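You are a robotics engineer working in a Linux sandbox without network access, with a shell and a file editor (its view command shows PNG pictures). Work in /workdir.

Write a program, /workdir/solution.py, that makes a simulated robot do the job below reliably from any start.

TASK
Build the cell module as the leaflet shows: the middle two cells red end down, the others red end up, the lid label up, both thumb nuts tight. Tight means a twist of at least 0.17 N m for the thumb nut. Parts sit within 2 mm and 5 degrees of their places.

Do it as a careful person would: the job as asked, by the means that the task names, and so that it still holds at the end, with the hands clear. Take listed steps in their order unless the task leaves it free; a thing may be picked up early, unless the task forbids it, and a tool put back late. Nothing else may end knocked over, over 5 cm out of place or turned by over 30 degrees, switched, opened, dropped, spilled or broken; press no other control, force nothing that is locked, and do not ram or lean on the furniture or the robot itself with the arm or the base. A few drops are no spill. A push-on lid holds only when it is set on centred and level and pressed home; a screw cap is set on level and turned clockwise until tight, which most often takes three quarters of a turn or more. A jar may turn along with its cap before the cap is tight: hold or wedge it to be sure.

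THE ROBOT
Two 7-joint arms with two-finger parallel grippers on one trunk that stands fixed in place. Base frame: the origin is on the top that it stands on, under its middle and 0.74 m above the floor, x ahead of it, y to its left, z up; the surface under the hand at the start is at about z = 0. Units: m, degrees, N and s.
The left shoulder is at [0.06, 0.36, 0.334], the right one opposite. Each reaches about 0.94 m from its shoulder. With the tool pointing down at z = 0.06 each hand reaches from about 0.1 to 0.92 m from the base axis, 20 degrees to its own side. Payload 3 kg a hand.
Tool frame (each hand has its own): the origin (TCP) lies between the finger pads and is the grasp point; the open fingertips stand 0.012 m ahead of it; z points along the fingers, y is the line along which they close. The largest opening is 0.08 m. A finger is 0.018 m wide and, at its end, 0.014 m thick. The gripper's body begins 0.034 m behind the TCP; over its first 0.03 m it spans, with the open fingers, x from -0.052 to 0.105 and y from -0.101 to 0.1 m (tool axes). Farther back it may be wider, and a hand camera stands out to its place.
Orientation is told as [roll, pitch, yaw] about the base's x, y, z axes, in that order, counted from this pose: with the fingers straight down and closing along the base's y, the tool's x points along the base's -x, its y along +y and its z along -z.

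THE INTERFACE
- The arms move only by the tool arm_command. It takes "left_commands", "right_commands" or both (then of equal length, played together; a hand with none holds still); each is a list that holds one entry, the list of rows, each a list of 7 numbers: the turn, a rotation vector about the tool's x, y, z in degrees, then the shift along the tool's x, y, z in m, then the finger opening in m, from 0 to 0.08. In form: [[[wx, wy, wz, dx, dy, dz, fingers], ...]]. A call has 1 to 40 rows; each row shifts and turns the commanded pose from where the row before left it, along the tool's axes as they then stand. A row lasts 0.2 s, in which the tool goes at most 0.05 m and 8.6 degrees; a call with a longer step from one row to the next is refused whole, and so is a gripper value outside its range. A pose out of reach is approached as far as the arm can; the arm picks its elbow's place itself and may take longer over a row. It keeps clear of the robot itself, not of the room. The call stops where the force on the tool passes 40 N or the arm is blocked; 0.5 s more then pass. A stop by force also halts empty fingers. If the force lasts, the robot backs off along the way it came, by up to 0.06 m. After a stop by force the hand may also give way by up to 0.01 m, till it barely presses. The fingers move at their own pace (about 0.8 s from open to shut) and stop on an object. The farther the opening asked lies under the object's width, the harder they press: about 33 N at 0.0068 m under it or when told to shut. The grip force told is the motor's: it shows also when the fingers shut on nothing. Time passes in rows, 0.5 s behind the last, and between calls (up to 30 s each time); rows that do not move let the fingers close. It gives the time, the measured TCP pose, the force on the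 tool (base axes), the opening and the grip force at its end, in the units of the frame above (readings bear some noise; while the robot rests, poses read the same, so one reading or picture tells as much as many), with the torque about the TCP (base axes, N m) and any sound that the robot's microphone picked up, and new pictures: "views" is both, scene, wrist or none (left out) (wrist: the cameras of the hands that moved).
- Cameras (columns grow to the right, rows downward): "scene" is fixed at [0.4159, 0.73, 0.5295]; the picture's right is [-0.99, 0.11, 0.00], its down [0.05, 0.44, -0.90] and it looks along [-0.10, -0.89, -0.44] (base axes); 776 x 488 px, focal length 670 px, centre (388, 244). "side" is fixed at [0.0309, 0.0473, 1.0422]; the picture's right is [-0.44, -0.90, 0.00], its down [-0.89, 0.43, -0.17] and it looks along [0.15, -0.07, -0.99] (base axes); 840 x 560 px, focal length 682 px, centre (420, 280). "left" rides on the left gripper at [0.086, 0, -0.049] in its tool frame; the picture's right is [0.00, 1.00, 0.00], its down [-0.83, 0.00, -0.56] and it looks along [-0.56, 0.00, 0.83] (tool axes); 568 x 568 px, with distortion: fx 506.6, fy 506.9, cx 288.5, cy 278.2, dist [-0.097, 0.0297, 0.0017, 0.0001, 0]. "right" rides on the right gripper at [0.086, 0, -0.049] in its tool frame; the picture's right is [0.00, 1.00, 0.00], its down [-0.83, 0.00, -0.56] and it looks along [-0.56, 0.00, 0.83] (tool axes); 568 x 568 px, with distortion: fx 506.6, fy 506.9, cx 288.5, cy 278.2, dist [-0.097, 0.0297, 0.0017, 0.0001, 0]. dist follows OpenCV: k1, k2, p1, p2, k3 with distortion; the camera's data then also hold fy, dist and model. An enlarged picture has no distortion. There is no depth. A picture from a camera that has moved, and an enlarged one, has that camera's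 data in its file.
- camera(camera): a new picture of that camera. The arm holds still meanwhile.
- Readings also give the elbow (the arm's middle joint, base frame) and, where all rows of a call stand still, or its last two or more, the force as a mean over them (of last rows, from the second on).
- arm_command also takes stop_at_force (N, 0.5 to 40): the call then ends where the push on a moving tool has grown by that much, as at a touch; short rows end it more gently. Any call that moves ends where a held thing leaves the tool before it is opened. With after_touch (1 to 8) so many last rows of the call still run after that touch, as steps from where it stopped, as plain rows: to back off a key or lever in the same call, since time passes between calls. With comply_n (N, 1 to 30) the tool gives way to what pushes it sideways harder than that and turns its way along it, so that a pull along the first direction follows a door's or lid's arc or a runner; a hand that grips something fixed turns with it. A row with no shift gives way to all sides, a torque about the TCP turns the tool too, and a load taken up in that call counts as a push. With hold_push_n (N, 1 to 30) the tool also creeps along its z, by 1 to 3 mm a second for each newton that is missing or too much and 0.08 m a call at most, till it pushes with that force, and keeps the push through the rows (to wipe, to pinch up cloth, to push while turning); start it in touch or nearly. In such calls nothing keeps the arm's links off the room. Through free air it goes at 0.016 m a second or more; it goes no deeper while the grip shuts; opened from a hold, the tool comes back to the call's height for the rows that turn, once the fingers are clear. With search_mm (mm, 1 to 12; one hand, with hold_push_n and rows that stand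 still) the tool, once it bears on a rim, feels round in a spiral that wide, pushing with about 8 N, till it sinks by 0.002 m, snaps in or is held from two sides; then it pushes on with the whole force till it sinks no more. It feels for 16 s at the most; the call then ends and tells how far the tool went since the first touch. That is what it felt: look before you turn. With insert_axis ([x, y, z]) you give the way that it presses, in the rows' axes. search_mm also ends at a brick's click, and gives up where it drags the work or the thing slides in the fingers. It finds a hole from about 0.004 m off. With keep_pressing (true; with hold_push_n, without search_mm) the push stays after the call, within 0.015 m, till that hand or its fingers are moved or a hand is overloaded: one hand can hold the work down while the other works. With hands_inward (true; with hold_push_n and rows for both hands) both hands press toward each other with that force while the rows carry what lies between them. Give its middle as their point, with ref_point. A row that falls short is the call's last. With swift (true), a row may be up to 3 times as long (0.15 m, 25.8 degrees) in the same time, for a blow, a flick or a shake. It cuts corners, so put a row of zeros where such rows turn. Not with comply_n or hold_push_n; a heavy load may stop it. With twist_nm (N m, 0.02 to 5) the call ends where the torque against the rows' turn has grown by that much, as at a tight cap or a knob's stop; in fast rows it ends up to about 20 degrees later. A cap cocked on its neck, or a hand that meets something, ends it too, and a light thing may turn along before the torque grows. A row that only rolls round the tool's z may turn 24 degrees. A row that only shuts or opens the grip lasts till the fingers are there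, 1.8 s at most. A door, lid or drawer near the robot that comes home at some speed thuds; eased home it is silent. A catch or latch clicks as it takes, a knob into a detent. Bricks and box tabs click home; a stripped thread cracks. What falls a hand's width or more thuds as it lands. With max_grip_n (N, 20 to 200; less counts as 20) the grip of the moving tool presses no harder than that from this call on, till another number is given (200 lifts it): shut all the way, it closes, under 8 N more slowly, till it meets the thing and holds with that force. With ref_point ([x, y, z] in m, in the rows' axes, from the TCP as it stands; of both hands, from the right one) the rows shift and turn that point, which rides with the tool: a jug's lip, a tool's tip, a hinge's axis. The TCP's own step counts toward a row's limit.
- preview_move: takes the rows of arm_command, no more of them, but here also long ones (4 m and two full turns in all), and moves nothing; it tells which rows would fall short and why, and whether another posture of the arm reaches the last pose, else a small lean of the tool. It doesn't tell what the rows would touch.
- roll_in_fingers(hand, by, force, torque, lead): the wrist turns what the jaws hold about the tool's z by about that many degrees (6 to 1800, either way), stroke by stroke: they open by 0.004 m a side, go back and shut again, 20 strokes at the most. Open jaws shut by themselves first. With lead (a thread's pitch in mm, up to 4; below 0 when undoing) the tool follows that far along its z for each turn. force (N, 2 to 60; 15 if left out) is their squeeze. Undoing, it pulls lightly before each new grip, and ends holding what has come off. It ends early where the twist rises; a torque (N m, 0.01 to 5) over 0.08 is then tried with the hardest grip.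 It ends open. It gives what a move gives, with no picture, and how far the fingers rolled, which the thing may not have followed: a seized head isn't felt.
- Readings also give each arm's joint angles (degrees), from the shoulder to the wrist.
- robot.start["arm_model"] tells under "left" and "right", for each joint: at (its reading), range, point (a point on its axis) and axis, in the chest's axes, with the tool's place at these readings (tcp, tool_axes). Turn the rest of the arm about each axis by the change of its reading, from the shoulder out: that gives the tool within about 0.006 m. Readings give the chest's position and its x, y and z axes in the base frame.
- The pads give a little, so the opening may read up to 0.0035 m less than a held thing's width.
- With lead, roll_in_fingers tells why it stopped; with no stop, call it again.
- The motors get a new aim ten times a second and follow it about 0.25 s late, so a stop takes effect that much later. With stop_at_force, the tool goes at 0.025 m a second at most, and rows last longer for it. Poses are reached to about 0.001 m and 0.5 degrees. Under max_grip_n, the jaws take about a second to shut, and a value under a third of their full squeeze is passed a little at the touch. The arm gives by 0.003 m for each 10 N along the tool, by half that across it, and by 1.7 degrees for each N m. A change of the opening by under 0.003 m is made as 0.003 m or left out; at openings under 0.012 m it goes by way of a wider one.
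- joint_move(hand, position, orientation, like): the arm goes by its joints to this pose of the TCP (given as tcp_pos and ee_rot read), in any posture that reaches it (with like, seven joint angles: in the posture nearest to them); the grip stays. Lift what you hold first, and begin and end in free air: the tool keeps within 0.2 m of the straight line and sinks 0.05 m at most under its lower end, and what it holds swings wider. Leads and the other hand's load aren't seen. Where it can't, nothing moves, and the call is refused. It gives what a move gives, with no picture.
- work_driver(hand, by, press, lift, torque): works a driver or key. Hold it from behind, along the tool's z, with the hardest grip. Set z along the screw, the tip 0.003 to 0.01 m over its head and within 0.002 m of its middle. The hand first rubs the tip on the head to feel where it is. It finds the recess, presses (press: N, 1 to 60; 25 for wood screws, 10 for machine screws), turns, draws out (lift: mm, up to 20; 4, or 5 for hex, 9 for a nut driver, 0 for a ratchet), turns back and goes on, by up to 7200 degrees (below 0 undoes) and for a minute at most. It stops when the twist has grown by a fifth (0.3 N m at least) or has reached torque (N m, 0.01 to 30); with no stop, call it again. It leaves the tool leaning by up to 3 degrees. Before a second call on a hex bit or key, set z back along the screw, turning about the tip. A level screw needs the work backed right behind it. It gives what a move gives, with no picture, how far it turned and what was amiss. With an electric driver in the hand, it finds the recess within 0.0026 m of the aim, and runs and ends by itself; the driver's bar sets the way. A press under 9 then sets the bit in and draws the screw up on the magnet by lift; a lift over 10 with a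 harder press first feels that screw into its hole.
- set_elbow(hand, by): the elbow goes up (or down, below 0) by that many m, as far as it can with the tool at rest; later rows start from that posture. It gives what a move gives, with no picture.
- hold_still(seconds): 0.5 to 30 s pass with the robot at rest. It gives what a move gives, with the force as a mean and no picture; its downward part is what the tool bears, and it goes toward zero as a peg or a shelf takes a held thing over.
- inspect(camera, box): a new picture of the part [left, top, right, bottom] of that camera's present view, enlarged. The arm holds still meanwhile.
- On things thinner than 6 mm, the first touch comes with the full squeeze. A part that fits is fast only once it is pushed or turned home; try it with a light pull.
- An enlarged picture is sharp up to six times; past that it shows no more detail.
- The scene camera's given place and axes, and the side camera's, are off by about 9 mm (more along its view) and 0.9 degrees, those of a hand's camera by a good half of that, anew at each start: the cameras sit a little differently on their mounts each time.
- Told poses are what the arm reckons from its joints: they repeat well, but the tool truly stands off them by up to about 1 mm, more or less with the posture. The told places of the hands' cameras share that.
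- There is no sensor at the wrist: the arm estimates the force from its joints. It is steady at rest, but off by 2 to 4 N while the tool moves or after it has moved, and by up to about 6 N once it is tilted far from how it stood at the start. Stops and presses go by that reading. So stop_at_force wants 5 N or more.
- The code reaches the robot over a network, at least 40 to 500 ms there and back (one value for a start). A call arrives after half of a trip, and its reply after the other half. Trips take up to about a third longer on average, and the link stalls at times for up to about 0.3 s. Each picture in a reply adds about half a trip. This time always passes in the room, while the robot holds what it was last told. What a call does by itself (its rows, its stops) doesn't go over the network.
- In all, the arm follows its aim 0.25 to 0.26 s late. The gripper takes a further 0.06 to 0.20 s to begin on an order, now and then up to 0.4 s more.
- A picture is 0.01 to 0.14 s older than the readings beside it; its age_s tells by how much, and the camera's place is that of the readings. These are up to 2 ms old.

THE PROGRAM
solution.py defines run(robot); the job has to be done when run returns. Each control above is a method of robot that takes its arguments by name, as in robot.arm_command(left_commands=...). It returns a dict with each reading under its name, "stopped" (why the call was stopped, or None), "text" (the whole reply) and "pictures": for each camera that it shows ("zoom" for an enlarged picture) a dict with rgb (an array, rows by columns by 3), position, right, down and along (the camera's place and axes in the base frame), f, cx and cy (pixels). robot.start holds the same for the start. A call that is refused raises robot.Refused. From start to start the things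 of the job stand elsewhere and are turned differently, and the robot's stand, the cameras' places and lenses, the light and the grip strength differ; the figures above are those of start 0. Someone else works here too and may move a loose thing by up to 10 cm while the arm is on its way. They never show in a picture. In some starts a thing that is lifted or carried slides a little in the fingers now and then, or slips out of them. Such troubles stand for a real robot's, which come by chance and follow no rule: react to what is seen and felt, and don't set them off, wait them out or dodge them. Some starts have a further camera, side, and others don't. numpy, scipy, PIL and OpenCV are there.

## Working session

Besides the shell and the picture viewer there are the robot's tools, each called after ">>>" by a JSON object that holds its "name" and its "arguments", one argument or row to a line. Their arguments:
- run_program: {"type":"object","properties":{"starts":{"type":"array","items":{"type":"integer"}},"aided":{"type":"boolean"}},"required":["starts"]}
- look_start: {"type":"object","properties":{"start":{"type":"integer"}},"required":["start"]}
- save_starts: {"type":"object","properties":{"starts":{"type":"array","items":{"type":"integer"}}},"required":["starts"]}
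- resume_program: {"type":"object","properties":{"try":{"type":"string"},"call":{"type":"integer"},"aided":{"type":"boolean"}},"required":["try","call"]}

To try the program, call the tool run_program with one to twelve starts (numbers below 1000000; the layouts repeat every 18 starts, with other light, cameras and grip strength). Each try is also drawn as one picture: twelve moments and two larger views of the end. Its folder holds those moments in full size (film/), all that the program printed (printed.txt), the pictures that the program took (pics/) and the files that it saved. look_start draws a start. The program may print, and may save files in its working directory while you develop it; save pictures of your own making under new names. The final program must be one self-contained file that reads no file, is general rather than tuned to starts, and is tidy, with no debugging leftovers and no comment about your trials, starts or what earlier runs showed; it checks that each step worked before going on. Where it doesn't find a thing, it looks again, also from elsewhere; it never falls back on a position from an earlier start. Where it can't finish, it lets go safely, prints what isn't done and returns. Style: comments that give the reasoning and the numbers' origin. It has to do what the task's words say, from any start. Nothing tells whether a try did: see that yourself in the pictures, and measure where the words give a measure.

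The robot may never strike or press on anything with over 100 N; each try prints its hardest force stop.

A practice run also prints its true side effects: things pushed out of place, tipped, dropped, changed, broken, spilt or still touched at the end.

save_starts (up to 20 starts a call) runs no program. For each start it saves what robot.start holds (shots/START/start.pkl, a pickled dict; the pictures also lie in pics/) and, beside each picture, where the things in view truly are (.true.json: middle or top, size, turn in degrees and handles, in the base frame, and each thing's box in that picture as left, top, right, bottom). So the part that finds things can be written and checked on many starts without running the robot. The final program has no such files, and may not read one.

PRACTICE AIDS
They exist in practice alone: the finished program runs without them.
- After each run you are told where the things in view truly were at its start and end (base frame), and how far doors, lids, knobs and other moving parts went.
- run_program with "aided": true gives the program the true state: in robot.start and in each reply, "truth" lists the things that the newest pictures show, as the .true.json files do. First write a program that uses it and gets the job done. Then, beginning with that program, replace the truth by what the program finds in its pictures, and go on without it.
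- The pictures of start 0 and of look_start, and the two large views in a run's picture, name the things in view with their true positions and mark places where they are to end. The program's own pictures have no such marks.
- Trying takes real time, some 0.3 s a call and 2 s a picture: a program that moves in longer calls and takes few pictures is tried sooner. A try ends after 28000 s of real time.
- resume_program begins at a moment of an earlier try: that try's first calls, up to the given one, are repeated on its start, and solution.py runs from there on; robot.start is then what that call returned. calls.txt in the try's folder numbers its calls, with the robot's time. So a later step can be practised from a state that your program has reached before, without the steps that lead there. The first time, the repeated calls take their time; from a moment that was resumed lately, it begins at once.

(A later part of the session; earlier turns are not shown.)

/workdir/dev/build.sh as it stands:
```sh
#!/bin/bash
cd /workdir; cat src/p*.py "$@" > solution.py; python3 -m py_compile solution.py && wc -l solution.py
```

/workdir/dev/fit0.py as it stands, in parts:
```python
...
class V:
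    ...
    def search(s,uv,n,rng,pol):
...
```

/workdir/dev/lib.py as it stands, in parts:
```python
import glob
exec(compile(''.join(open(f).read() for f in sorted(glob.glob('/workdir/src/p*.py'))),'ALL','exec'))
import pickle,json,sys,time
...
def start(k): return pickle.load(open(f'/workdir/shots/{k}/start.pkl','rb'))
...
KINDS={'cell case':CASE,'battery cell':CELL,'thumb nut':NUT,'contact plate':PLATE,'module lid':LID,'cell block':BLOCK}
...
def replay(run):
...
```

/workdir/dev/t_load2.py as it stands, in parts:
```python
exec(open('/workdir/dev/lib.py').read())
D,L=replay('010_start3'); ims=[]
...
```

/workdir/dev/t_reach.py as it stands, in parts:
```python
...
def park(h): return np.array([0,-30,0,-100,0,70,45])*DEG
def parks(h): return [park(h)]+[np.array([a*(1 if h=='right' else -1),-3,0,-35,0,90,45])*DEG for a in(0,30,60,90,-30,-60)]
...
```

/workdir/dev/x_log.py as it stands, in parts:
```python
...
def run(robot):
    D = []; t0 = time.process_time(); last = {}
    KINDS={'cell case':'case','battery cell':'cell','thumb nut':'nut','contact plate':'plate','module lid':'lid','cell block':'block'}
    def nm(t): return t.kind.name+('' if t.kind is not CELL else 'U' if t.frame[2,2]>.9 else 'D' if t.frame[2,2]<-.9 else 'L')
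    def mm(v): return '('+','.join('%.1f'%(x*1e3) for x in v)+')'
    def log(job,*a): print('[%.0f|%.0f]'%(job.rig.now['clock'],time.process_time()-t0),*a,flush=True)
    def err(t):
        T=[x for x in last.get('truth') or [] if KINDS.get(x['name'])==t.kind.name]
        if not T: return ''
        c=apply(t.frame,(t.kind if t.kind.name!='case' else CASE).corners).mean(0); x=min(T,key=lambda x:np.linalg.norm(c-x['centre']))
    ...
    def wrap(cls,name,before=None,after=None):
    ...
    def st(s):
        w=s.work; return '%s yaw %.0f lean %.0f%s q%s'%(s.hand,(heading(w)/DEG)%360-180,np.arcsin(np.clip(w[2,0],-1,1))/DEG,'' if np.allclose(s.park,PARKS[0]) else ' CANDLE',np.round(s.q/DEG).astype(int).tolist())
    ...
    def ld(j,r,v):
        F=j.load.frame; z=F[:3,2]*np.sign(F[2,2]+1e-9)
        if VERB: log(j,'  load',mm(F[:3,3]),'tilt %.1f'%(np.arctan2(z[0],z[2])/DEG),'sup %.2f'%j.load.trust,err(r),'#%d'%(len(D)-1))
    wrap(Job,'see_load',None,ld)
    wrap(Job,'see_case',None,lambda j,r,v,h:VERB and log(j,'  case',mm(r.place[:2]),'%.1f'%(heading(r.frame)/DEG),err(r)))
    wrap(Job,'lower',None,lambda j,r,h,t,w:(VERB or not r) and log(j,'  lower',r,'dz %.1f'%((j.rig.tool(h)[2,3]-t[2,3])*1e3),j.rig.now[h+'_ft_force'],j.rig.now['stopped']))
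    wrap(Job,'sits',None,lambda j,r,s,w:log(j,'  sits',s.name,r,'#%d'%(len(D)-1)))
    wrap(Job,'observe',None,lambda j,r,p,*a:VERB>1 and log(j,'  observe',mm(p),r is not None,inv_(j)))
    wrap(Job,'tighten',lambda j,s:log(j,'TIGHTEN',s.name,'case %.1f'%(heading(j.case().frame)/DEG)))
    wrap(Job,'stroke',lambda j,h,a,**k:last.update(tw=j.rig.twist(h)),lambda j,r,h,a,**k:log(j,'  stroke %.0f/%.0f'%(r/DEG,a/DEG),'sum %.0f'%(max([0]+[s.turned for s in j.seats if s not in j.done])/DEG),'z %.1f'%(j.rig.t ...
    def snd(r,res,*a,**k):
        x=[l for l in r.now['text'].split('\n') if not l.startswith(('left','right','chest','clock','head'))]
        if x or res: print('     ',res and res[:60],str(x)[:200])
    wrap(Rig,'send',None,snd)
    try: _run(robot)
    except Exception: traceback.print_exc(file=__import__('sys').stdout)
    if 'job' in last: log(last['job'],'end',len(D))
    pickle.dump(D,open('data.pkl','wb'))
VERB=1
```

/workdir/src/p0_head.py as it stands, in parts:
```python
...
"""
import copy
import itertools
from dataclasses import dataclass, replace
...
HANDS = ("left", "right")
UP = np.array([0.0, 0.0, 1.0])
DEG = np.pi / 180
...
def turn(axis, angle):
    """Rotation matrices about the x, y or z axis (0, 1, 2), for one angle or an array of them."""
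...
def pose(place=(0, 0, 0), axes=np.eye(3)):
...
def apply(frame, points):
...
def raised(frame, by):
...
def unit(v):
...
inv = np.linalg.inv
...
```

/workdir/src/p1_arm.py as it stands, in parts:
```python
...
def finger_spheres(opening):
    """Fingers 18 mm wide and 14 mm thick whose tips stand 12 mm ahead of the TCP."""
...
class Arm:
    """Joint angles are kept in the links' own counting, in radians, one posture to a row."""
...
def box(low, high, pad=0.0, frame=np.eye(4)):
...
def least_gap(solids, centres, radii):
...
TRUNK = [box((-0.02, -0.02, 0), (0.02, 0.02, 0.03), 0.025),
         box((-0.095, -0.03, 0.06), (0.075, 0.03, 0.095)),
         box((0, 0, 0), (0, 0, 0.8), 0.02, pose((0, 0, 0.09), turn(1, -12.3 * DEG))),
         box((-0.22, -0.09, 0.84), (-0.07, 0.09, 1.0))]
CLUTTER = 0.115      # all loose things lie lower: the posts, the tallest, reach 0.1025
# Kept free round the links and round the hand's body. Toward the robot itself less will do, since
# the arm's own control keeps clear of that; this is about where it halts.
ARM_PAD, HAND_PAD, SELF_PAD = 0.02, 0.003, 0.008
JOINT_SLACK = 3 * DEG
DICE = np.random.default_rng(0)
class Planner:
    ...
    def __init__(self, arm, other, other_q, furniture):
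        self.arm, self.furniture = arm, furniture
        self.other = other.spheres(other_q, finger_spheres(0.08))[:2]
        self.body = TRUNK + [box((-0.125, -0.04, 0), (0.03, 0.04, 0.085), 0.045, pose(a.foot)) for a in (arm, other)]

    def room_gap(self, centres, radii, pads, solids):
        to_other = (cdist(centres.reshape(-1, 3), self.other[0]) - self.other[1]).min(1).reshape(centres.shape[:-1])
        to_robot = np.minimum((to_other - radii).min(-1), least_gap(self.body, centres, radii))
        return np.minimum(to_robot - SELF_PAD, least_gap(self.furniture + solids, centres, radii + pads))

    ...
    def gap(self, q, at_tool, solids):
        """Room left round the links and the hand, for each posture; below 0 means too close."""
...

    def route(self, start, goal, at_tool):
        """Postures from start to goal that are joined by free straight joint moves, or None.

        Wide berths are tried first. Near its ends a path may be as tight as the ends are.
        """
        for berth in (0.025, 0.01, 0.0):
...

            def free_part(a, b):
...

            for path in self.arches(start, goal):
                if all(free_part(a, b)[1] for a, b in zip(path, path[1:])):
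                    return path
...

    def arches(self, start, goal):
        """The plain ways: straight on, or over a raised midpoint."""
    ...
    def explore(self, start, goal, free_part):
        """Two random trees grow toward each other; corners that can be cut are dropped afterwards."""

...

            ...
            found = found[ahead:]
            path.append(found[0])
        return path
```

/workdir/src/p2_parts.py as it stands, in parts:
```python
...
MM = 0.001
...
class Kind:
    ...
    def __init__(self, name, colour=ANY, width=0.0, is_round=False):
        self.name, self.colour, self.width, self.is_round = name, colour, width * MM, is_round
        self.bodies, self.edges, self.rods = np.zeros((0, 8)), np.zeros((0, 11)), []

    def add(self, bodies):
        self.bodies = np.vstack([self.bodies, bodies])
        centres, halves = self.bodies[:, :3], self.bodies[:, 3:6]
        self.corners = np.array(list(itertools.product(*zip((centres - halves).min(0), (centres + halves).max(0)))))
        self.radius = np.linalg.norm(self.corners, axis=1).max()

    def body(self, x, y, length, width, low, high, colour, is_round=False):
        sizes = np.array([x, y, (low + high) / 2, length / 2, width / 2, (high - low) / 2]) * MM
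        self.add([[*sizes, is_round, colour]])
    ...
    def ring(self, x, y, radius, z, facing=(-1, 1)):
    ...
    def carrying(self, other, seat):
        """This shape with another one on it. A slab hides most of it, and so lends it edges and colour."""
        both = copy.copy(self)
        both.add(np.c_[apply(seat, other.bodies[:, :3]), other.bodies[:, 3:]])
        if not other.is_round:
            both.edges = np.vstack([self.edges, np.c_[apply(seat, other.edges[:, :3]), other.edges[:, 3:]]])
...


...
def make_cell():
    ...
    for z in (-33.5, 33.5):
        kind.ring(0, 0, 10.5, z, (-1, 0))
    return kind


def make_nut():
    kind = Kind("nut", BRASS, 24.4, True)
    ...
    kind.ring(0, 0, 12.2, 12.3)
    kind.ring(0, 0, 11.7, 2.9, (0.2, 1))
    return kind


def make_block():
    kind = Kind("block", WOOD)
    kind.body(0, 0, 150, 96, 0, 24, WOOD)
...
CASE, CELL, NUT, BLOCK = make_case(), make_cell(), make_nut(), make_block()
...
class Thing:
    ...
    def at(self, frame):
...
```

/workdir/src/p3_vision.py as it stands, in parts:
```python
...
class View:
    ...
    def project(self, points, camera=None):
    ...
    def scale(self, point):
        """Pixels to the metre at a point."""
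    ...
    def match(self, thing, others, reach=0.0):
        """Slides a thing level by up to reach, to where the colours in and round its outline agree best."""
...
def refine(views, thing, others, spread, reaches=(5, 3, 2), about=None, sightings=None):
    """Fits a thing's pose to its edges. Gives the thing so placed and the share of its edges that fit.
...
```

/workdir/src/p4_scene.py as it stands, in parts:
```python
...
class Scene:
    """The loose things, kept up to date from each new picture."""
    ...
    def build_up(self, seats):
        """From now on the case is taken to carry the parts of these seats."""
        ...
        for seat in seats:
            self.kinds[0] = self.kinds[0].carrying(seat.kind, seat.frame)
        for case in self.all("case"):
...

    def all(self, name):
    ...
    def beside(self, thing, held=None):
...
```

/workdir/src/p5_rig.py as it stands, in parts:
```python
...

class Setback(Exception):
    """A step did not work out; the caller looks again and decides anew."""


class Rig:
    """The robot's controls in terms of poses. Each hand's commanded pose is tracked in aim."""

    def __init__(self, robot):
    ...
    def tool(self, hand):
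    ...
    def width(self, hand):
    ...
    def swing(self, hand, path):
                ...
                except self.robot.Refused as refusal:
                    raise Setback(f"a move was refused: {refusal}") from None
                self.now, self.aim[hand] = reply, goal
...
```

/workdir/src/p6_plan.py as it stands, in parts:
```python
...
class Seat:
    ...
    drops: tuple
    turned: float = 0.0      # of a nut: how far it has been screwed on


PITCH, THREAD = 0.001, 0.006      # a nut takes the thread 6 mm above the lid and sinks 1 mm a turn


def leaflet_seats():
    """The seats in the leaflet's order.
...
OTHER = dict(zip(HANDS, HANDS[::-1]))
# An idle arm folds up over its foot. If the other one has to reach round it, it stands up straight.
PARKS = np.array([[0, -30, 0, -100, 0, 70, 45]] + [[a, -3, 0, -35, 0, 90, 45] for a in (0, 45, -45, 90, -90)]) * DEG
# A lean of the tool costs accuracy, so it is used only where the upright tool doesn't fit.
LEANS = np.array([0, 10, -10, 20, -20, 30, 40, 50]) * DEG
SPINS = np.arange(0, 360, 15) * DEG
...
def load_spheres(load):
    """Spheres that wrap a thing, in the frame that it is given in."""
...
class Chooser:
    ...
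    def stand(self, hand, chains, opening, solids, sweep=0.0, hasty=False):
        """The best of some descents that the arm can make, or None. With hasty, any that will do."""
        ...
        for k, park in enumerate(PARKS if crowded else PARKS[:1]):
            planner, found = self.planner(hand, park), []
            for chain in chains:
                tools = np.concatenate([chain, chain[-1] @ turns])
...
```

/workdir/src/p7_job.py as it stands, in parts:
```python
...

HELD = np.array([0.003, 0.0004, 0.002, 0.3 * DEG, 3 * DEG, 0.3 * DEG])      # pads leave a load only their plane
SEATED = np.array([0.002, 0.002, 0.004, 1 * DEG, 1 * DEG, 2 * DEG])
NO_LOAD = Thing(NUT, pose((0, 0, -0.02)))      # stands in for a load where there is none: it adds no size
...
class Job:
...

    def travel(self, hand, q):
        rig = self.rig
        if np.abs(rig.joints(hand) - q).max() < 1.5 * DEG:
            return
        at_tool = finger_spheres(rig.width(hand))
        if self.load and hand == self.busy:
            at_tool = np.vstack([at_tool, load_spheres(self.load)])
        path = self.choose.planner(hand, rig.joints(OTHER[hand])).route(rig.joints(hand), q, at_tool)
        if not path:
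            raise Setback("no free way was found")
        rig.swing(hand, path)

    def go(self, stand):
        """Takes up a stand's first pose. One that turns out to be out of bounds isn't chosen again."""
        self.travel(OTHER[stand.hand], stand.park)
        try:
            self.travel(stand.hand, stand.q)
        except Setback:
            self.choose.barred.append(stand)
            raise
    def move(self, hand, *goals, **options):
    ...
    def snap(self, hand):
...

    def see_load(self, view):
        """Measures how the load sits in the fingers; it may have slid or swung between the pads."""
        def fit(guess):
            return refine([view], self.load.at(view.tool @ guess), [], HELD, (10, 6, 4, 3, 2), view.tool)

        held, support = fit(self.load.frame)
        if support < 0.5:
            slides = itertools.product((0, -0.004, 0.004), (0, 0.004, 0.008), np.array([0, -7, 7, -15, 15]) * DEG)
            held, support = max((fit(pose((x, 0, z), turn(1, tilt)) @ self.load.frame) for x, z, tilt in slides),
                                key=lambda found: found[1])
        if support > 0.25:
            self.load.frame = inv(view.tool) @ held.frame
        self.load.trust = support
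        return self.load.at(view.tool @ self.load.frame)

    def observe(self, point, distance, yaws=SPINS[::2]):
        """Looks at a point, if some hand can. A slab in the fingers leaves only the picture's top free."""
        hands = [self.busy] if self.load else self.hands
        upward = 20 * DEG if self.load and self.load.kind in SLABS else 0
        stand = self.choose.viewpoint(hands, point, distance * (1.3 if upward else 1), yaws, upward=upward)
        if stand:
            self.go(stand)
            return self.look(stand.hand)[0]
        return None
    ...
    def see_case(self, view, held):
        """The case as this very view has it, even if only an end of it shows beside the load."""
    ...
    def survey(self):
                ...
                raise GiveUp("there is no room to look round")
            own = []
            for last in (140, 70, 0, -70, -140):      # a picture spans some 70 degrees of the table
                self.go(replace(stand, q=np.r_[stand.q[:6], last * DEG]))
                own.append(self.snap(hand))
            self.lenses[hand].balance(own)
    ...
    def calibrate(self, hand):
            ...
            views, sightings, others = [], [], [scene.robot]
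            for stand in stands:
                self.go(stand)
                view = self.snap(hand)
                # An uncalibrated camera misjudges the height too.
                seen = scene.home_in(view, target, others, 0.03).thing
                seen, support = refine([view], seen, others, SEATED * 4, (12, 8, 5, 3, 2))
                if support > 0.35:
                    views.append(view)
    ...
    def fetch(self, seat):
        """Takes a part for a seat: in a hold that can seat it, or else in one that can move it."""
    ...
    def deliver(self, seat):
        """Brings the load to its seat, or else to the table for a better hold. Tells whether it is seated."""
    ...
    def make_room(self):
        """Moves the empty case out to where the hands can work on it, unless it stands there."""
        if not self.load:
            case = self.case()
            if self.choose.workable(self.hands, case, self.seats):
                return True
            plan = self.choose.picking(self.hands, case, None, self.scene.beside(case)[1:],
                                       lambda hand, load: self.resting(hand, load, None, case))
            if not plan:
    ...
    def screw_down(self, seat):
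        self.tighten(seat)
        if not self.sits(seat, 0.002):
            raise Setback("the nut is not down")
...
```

View /workdir/v/m.png

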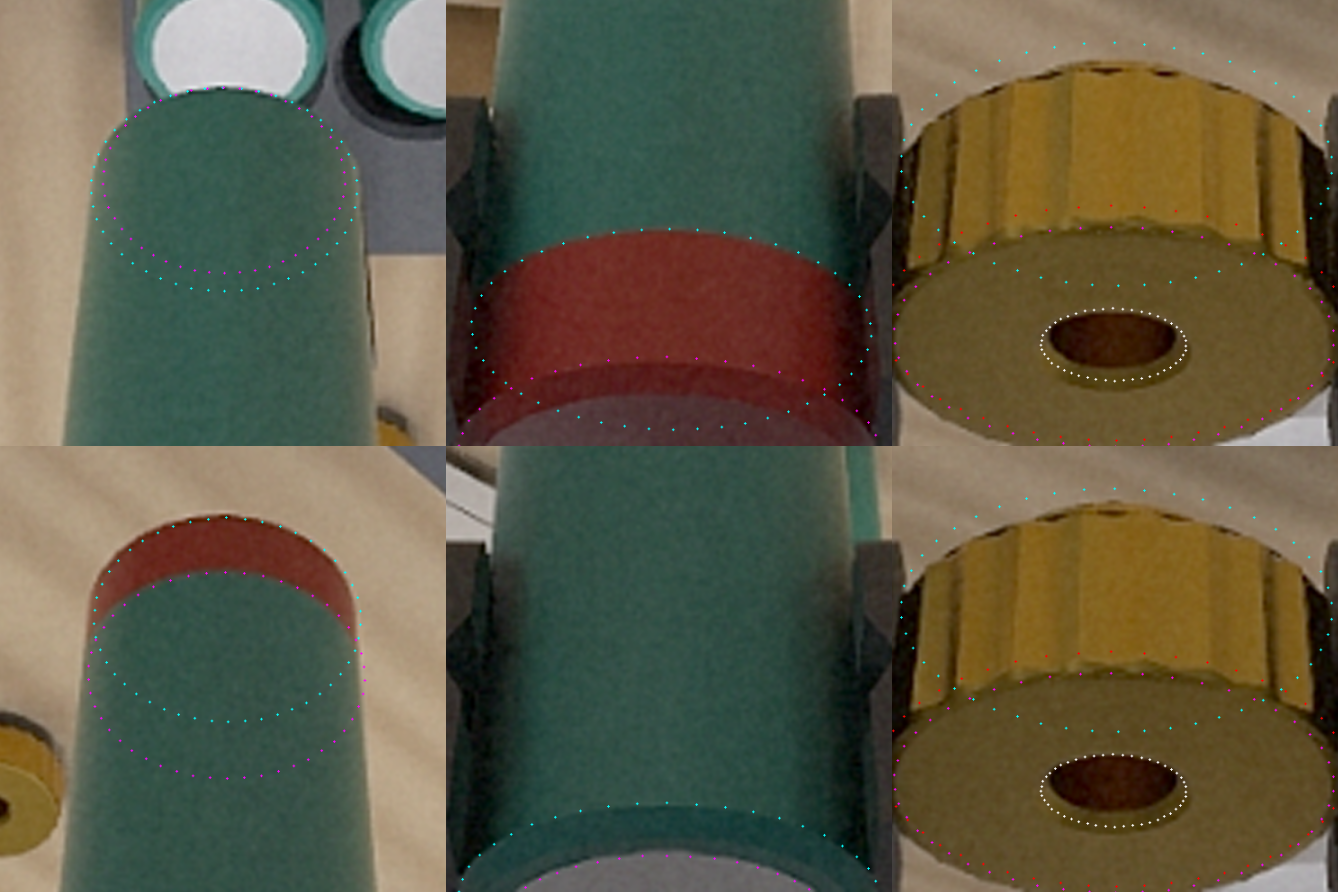

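```bash
cd /workdir && cat > dev/ed.py <<'EOF'
import glob
def sub(old,new,n=1):
    hits=[p for p in sorted(glob.glob('/workdir/src/p*.py')) if old in open(p).read()]
    assert len(hits)==1,(old[:80],hits)
    s=open(hits[0]).read(); assert s.count(old)==n,(old[:80],s.count(old)); open(hits[0],'w').write(s.replace(old,new))
def method(name,new,indent='    '):
    """replace a def (with its body) by new text"""
    import re
    pat=re.compile(r'^'+indent+r'def '+name+r'\(.*?(?=\n\n'+(indent+r'(?:def |@|# ---)|\n\n\n|\n?\Z' if indent else r'\n|\n?\Z')+')',re.S|re.M)
    hits=[p for p in sorted(glob.glob('/workdir/src/p*.py')) if pat.search(open(p).read())]
    assert len(hits)==1,(name,hits)
    s=open(hits[0]).read(); assert len(pat.findall(s))==1,name
    open(hits[0],'w').write(pat.sub(lambda m:new.strip('\n'),s))
EOF
mkdir -p bak; cp -r src bak/src_010; python3 - <<'EOF'
exec(open('/workdir/dev/ed.py').read())
sub('''        self.bodies, self.edges, self.rods = np.zeros((0, 8)), np.zeros((0, 11)), []
''','''        self.bodies, self.edges, self.rods = np.zeros((0, 8)), np.zeros((0, 11)), []
        self.held = self

    def in_fingers(self):
        """A copy to draw the edges on that count while it is held. A round outline mirrors what is near,
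        and so misleads as to the distance."""
        self.held = copy.copy(self)
        self.held.edges, self.held.rods = np.zeros((0, 11)), []
        return self.held
''')
sub('''        kind.ring(0, 0, 10.5, z, (-1, 0))
''','''        kind.ring(0, 0, 10.5, z, (-1, 0))
    held = kind.in_fingers()
    for radius, z in ((10.5, -33.6), (10.5, 27), (10.5, 33.5), (8.5, -35), (4, 35)):
        held.ring(0, 0, radius, z, (0.2 if radius > 10 else -1, 1))
''')
sub('''    kind.ring(0, 0, 11.7, 2.9, (0.2, 1))
''','''    kind.ring(0, 0, 11.7, 2.9, (0.2, 1))
    held = kind.in_fingers()
    held.ring(0, 0, 3.8, 13)
    held.ring(0, 0, 11.6, 13)
    held.ring(0, 0, 11.6, 3.1, (0.2, 1))
''')
sub('''        both = copy.copy(self)
''','''        both = copy.copy(self)
        both.held = both
''')
sub('''HELD = np.array([0.003, 0.0004, 0.002, 0.3 * DEG, 3 * DEG, 0.3 * DEG])      # pads leave a load only their plane
''','''# A load can only move in the pads' plane: it slides down, and it swings if it is held off its middle.
HELD = np.array([0.0003, 0.0002, 0.003, 0.2 * DEG, 3 * DEG, 0.2 * DEG])
''')
method('see_load','''
    def see_load(self, view):
        """Measures how the load sits in the fingers. One picture can't tell a shift along the line of
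        sight, so a change is put down to what its weight can do."""
        load, others = self.load, self.scene.all("case")
        down = unit(np.cross(view.tool[:3, 1], np.cross(-UP, view.tool[:3, 1])))
        pads = pose(view.tool[:3, 3], np.stack([np.cross(view.tool[:3, 1], down), view.tool[:3, 1], down], 1))

        def fit(slide, swing):
            guess = pads @ pose(UP * slide, turn(1, swing)) @ inv(pads) @ view.tool @ load.frame
            return refine([view], Thing(load.kind.held, guess), others, HELD, (8, 5, 3, 2), pads)

        held, support = fit(0, 0)
        if support < 0.6:
            tries = itertools.product(np.arange(-3, 13, 3) * MM, np.arange(-28, 29, 7) * DEG)
            other, better = max((fit(*change) for change in tries), key=lambda found: found[1])
            if better > support + 0.1:
                held, support = other, better
        if support > 0.25:
            load.frame = inv(view.tool) @ held.frame
        load.trust = support
        return load.at(view.tool @ load.frame)
''')
# clearances
sub('''# Kept free round the links and round the hand's body. Toward the robot itself less will do, since
# the arm's own control keeps clear of that; this is about where it halts.
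ARM_PAD, HAND_PAD, SELF_PAD = 0.02, 0.003, 0.008
''','''# Kept free round the links and round the hand's body; then toward the robot's body and its other arm,
# where the arm's own control would halt or refuse a move.
ARM_PAD, HAND_PAD, SELF_PAD, OTHER_PAD = 0.02, 0.003, 0.008, 0.017
''')
sub('''        self.body = TRUNK + [box((-0.125, -0.04, 0), (0.03, 0.04, 0.085), 0.045, pose(a.foot)) for a in (arm, other)]
''','''        self.body = TRUNK + [box((-0.04, 0, 0), (0, 0, 0.1), 0.098, pose(a.foot)) for a in (arm, other)]
''')
sub('''        to_robot = np.minimum((to_other - radii).min(-1), least_gap(self.body, centres, radii))
        return np.minimum(to_robot - SELF_PAD, least_gap''','''        to_robot = np.minimum((to_other - radii).min(-1) - OTHER_PAD, least_gap(self.body, centres, radii) - SELF_PAD)
        return np.minimum(to_robot, least_gap''')
sub('''        self.arm, self.furniture = arm, furniture
''','''        # Nothing is known of what is behind the robot, so the arms stay out of there.
        self.arm, self.furniture = arm, [*furniture, box((-3, -3, -1), (-0.3, 3, 3))]
''')
sub('''    def route(self, start, goal, at_tool):''','''    def route(self, start, goal, at_tool, plain=True):''')
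sub('''            for path in self.arches(start, goal):
''','''            for path in self.arches(start, goal) if plain else []:
''')
sub('''        Wide berths are tried first. Near its ends a path may be as tight as the ends are.
''','''        Wide berths and plain ways are tried first. Near its ends a path may be as tight as the ends are.
''')
sub('''corners that can be cut are dropped afterwards."""''','''the path found is then pulled taut."""''')
sub('''            path.append(found[0])
        return path''','''            path.append(found[0])
        for share, k in itertools.product((0.5, 0.5, 0.25, 0.25, 0.12), range(1, len(path) - 1)):
            for joints in (slice(0, 2), slice(2, 4), slice(4, 7)):
                nearer = path[k].copy()
                nearer[joints] += share * ((path[k - 1] + path[k + 1]) / 2 - path[k])[joints]
                if free_part(path[k - 1], nearer)[1] and free_part(nearer, path[k + 1])[1]:
                    path[k] = nearer
        return path''')
sub('''# An idle arm folds up over its foot. If the other one has to reach round it, it stands up straight.
PARKS = np.array([[0, -30, 0, -100, 0, 70, 45]] + [[a, -3, 0, -35, 0, 90, 45] for a in (0, 45, -45, 90, -90)]) * DEG
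''','''# An idle arm folds up over its foot. If the other one has to reach round it, it turns away or stands up.
PARKS = np.array([[a, -30, 0, -100, 0, 70, 45] for a in (0, 25, -25)]
                 + [[a, -20, 0, -35, 0, 90, 45] for a in (0, 45, -45, 90, -90)]) * DEG
''')
sub('''            planner, found = self.planner(hand, park), []
''','''            if k and self.planner(OTHER[hand], PARKS[0]).gap(park[None], finger_spheres(0.08), [])[0] < 0.01:
                continue
            planner, found = self.planner(hand, park), []
''')
sub('''class Setback(Exception):
    """A step did not work out; the caller looks again and decides anew."""
''','''class Setback(Exception):
    """A step did not work out; the caller looks again and decides anew."""


class NoWay(Setback):
    """The robot refused a move, and stayed where it was."""
''')
sub('''raise Setback(f"a move was refused: {refusal}") from None''','''raise NoWay(f"a move was refused: {refusal}") from None''')
method('travel','''
    def travel(self, hand, q):
        """Takes an arm to a posture; if the robot refuses one way there, another is tried."""
        rig = self.rig
        at_tool = finger_spheres(rig.width(hand))
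        if self.load and hand == self.busy:
            at_tool = np.vstack([at_tool, load_spheres(self.load)])
        for attempt in range(3):
            if np.abs(rig.joints(hand) - q).max() < 1.5 * DEG:
                return
            path = self.choose.planner(hand, rig.joints(OTHER[hand])).route(rig.joints(hand), q, at_tool, attempt == 0)
            if not path:
                break
            with contextlib.suppress(NoWay):
                return rig.swing(hand, path)
        raise NoWay("no free way was found")
''')
sub('import copy\n','import contextlib\nimport copy\n')
sub('''        self.travel(OTHER[stand.hand], stand.park)
        try:
            self.travel(stand.hand, stand.q)
        except Setback:
''','''        hand, other = stand.hand, OTHER[stand.hand]
        try:
            # Where the arm stands now, it may be in the way of the other one as that parks.
            if self.choose.planner(other, self.rig.joints(hand)).gap(stand.park[None], finger_spheres(0.08), [])[0] < -0.005:
                self.travel(hand, PARKS[0])
            self.travel(other, stand.park)
            self.travel(hand, stand.q)
        except Setback:
''')
sub('''            own = []
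            for last in (140, 70, 0, -70, -140):      # a picture spans some 70 degrees of the table
                self.go(replace(stand, q=np.r_[stand.q[:6], last * DEG]))
''','''            own, arm = [], rig.arms[hand]
            # Five pictures, each of some 70 degrees of the table, cover the circle.
            for last in (arm.low[6] + arm.high[6]) / 2 + np.arange(140, -141, -70) * DEG:
                self.go(replace(stand, q=np.r_[stand.q[:6], last]))
''')
sub('''            for stand in stands:
                self.go(stand)
                view = self.snap(hand)
''','''            for stand in stands:
                try:
                    self.go(stand)
                except NoWay:
                    continue
                view = self.snap(hand)
''')
sub('''        if not self.load:
            self.fetch(seat)
        if not self.deliver(seat):
            return False
        if not self.sits(seat, seat.entry if seat.kind is NUT else 0.004):
''','''        if not self.load:
            self.fetch(seat)
        if not self.load or not self.deliver(seat):
            return False
        if not self.sits(seat):
''')
sub("if not self.sits(seat, 0.002):","if not self.sits(seat):")
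sub('''    turned: float = 0.0      # of a nut: how far it has been screwed on
''','''    turned: float = 0.0      # of a nut: how far it has been screwed on

    @property
    def now(self):
        """Where the part should be by now."""
        return raised(self.frame, max(0, THREAD - PITCH * self.turned / (2 * np.pi)) * (self.kind is NUT))
''')
sub("self.kinds[0].carrying(seat.kind, seat.frame)","self.kinds[0].carrying(seat.kind, seat.now)")
method('sits','''
    def sits(self, seat):
        """Whether a look shows a part at its seat. From the side, 3 mm too high would seem 2.3 mm off."""
        for distance in (0.17, 0.2, 0.25):
            middle = apply(self.case().frame @ seat.now, seat.kind.corners[-1:] * UP)[0]
            view = self.observe(middle, distance, DICE.permutation(SPINS)[:12], np.array([-15, 0, 20]) * DEG)
            if not view:
                continue
            case = self.see_case(view, None)
            self.scene.build_up([other for other in self.filled if other is not seat])
            others, part = self.scene.beside(None), Thing(seat.kind, case.frame @ seat.now)
            found, support = refine([view], part, others, SEATED, (10, 6, 4, 3, 2))
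            score = view.match(found, others).score
            tops = view.project(np.array([apply(thing.frame, seat.kind.corners[-1:] * UP * seat.frame[2, 2])[0]
                                          for thing in (part, found)]))
            off = np.linalg.norm(tops[1] - tops[0]) / view.scale(middle)
            self.scene.build_up([*self.filled, seat])
            self.note = (support, score, off * 1e3)
            if support > 0.25 and score > 0.5 and off < 0.0016:
                return True
        self.scene.build_up(self.filled)
        return False
''')
sub('''    def observe(self, point, distance, yaws=SPINS[::2]):''','''    def observe(self, point, distance, yaws=SPINS[::2], leans=(0, 20 * DEG)):''')
sub('''yaws, upward=upward)''','''yaws, leans, upward)''')
p='/workdir/dev/x_log.py'; s=open(p).read()
s=s.replace("lambda j,r,s,w:log(j,'  sits',s.name,r,","lambda j,r,s:log(j,'  sits',s.name,r,np.round(getattr(j,'note',0),2),")
s=s.replace("print('     ',res and res[:60],str(x)[:200])","print('     ',str(x or res)[:110])").replace("j.rig.now[h+'_ft_force'],j.rig.now['stopped']))","j.rig.now[h+'_ft_force']))").replace("j.rig.now['stopped'] or ''))","))")
s=s.replace("    wrap(Rig,'send',None,snd)","""    wrap(Rig,'send',None,snd)
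    sw=Rig.swing
    def swing(r,h,path):
        if len(path)>3: print('      path',h,len(path))
        try: sw(r,h,path)
        except Setback as e: print('     ',h,str(e)[:90],np.round(r.joints(h)/DEG).astype(int).tolist(),np.round(path[-1]/DEG).astype(int).tolist()); raise
    Rig.swing=swing""")
open(p,'w').write(s)
EOF
cat > dev/t_load3.py <<'EOF'
exec(open('/workdir/dev/lib.py').read())
D,L=replay(sys.argv[1]); KN={v.name:k for k,v in KINDS.items()}
class J: pass
j=J(); j.scene=Scene({h:Arm(h,start(0)) for h in HANDS},None); j.load=None
for i,d in enumerate(D):
    if not d['L']: j.load=None; continue
    if not j.load: j.load=d['L']; print()
    j.scene.things=d['T']; t0=time.time(); r=Job.see_load(j,d['v']); F=j.load.frame; z=F[:3,2]*np.sign(F[2,2]); c=apply(r.frame,r.kind.corners).mean(0)
    x=min((x for x in d['truth'] if x['name']==KN[r.kind.name]),key=lambda x:np.linalg.norm(c-x['centre']))
    e=(c-x['centre'])@d['v'].tool[:3,:3]*1e3
    print('#%d %s sup %.2f x%.1f z%.1f tilt %.1f (true %.0f/%d) err %.1f %.1f %.1f|'%(i,r.kind.name,j.load.trust,F[0,3]*1e3,F[2,3]*1e3,np.arctan2(z[0],z[2])/DEG,np.arccos(abs(r.frame[2,2]))/DEG,min(x['tilt'],180-x['tilt']),*e),end=' ')
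EOF
python3 dev/t_load3.py 010_start3
```

```text
#19 cell sup 0.84 x0.1 z28.1 tilt 0.2 (true 0/0) err 0.4 -1.1 0.1| #20 cell sup 0.84 x0.1 z28.1 tilt 0.3 (true 0/0) err 0.8 -0.7 -0.7| 
#23 cell sup 0.75 x0.1 z28.0 tilt 0.2 (true 0/1) err -0.4 -0.9 -0.2| #24 cell sup 0.69 x0.2 z28.0 tilt 0.4 (true 0/1) err 0.1 -0.6 -0.2| 
#27 cell sup 0.70 x0.1 z27.9 tilt 0.2 (true 0/0) err 0.8 -0.5 0.1| #28 cell sup 0.88 x0.2 z27.9 tilt 0.3 (true 0/0) err 0.7 -0.4 -0.3| #29 cell sup 0.81 x0.4 z27.8 tilt 0.6 (true 3/3) err 1.2 -0.2 0.2| #30 cell sup 0.88 x0.6 z27.7 tilt 0.9 (true 1/2) err 0.9 -0.4 0.1| #31 cell sup 0.78 x0.7 z27.7 tilt 1.2 (true 6/6) err 0.8 0.0 0.3| #32 cell sup 0.85 x0.8 z27.7 tilt 1.3 (true 1/1) err 0.3 0.6 -0.0| #33 cell sup 0.81 x0.7 z27.7 tilt 1.1 (true 4/4) err 0.6 0.4 0.4| #34 cell sup 0.83 x0.8 z27.7 tilt 1.2 (true 2/3) err -0.7 0.3 0.0| 
#38 cell sup 0.78 x-0.0 z29.7 tilt -0.0 (true 0/0) err 0.7 -0.2 0.1| #39 cell sup 0.90 x0.1 z29.7 tilt 0.1 (true 1/1) err 1.7 0.3 0.1| 
#42 cell sup 0.67 x0.1 z28.1 tilt 0.1 (true 0/0) err 0.4 0.3 0.3| #43 cell sup 0.83 x0.5 z28.3 tilt 1.0 (true 2/1) err 1.0 0.2 0.1| 
#49 cell sup 0.85 x0.1 z27.8 tilt 0.1 (true 0/0) err 0.3 0.5 0.3| #50 cell sup 0.77 x0.1 z27.7 tilt 0.2 (true 2/2) err -0.3 0.5 0.1| #51 cell sup 0.77 x0.1 z27.7 tilt -0.0 (true 3/3) err 0.5 0.5 0.1| #52 cell sup 0.75 x0.0 z27.7 tilt -0.1 (true 4/4) err 0.2 0.4 -0.3| #53 cell sup 0.85 x0.0 z27.6 tilt -0.1 (true 6/5) err 0.4 0.4 0.1| #54 cell sup 1.00 x0.1 z27.6 tilt -0.1 (true 0/0) err 0.4 0.6 -0.5| #55 cell sup 0.90 x0.1 z27.7 tilt -0.1 (true 1/1) err 0.4 0.7 -0.5| #56 cell sup 0.81 x0.1 z27.6 tilt -0.1 (true 7/7) err -0.0 1.2 -0.5| #57 cell sup 0.76 x0.0 z27.6 tilt -0.3 (true 2/2) err -0.3 0.4 -0.1| #58 cell sup 0.93 x0.0 z27.6 tilt -0.4 (true 12/12) err 1.4 -0.5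 -0.3| #59 cell sup 0.84 x0.0 z27.6 tilt -0.4 (true 6/6) err 0.4 -1.0 -0.4| 
#65 plate sup 0.67 x-14.9 z14.5 tilt 2.5 (true 2/3) err 0.3 0.9 0.1| 
#68 plate sup 0.64 x-13.2 z17.0 tilt 8.3 (true 8/8) err 0.3 -0.4 -0.6| #69 plate sup 0.60 x-13.4 z17.0 tilt 8.1 (true 0/0) err -0.0 -0.3 -0.7| 
#72 lid sup 0.52 x-0.2 z12.8 tilt -1.1 (true 1/0) err -0.2 -0.3 -0.5| #73 lid sup 0.44 x-0.1 z12.9 tilt -0.9 (true 0/1) err -0.4 -0.2 -0.5| 
#76 nut sup 0.53 x-0.7 z13.1 tilt -2.9 (true 3/0) err -0.6 0.5 0.0| #77 nut sup 0.62 x-0.7 z13.1 tilt -3.1 (true 7/4) err -1.1 0.9 0.2| 
#82 nut sup 0.53 x-0.6 z13.3 tilt -2.7 (true 3/0) err -0.9 0.7 0.3| #83 nut sup 0.47 x-0.7 z13.2 tilt -3.0 (true 6/3) err -1.4 0.7 0.2| #84 nut sup 0.31 x-0.8 z13.2 tilt -3.5 (true 13/9) err -0.5 0.0 0.2| 
#87 nut sup 0.54 x0.2 z13.2 tilt 0.6 (true 1/0) err -0.1 0.6 -0.4| #88 nut sup 0.49 x-0.4 z13.6 tilt -2.1 (true 2/1) err -0.6 0.6 0.4| #89 nut sup 0.38 x-0.7 z13.5 tilt -3.2 (true 2/0) err -0.8 0.1 0.6| #90 nut sup 0.36 x-1.0 z13.4 tilt -4.7 (true 3/0) err -1.1 0.5 0.3| 
```

```bash
cd /workdir && python3 - <<'EOF'
exec(open('/workdir/dev/ed.py').read())
sub('''            return refine([view], Thing(load.kind.held, guess), others, HELD, (8, 5, 3, 2), pads)
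''','''            return refine([view], Thing(load.kind.held, guess), others, spread, (8, 5, 3, 2), pads)
''')
sub('''        load, others = self.load, self.scene.all("case")
''','''        load, others = self.load, self.scene.all("case")
        spread = HELD * (1, 1, 1, 1, 0.1 if load.kind is NUT else 1, 1)      # a nut is held at its middle
''')
sub('''        if support < 0.6:
            tries = itertools.product(np.arange(-3, 13, 3) * MM, np.arange(-28, 29, 7) * DEG)
''','''        if support < 0.5:
            tries = itertools.product(np.arange(-3, 13, 3) * MM, np.arange(-9, 10, 2.25) * spread[4])
''')
sub('''        if support > 0.25:
            load.frame = inv(view.tool) @ held.frame
        load.trust = support
''','''        # The edges themselves are only good to some 0.5 mm, and such errors shall not add up.
        change = apply(held.frame - view.tool @ load.frame, load.kind.corners)
        if support > 0.25 and np.linalg.norm(change, axis=1).max() > 0.0007:
            load.frame = inv(view.tool) @ held.frame
        load.trust = support
''')
p='/workdir/dev/x_log.py'; s=open(p).read()
s=s.replace("    D = []; t0","""    global print
    import builtins; LOGF=open('log.txt','w')
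    def print(*a,**k):
        builtins.print(*a,file=LOGF,flush=True)
        if str(a[0]).startswith(('Giving','Not done','The module','CRASH')): builtins.print(*a)
    D = []; t0""").replace("except Exception: traceback.print_exc(file=__import__('sys').stdout)","except Exception: print('CRASH',traceback.format_exc()[-300:]); print(traceback.format_exc())")
open(p,'w').write(s)
EOF
python3 dev/t_load3.py 010_start3 | tail -6; dev/build.sh dev/x_log.py
```

```text
#65 plate sup 0.67 x-14.9 z14.5 tilt 2.5 (true 2/3) err 0.3 0.9 0.1| 
#68 plate sup 0.61 x-13.1 z16.9 tilt 8.4 (true 8/8) err 0.4 -0.4 -0.6| #69 plate sup 0.62 x-13.1 z16.9 tilt 8.4 (true 1/0) err 0.2 -0.3 -0.8| 
#72 lid sup 0.52 x-0.2 z12.8 tilt -1.1 (true 1/0) err -0.2 -0.3 -0.5| #73 lid sup 0.44 x-0.2 z12.8 tilt -1.1 (true 0/1) err -0.4 -0.1 -0.5| 
#76 nut sup 0.59 x0.2 z12.9 tilt 0.6 (true 0/0) err -0.2 0.5 -0.2| #77 nut sup 0.55 x0.2 z12.9 tilt 0.6 (true 3/4) err -0.7 0.8 -0.0| 
#82 nut sup 0.47 x-0.4 z13.1 tilt -1.3 (true 1/0) err -0.8 0.7 0.1| #83 nut sup 0.62 x-0.8 z13.3 tilt -3.3 (true 6/3) err -1.5 0.8 0.3| #84 nut sup 0.34 x-0.8 z13.3 tilt -3.3 (true 13/9) err -0.5 0.1 0.2| 
#87 nut sup 0.51 x0.0 z13.5 tilt 0.0 (true 0/0) err -0.2 0.6 -0.1| #88 nut sup 0.49 x0.0 z13.5 tilt 0.0 (true 1/1) err -0.4 0.6 0.2| #89 nut sup 0.59 x0.0 z13.5 tilt 0.0 (true 1/0) err -0.5 0.2 0.6| #90 nut sup 0.44 x0.0 z13.5 tilt 0.0 (true 2/0) err -0.6 0.6 0.3| 1997 solution.py
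```

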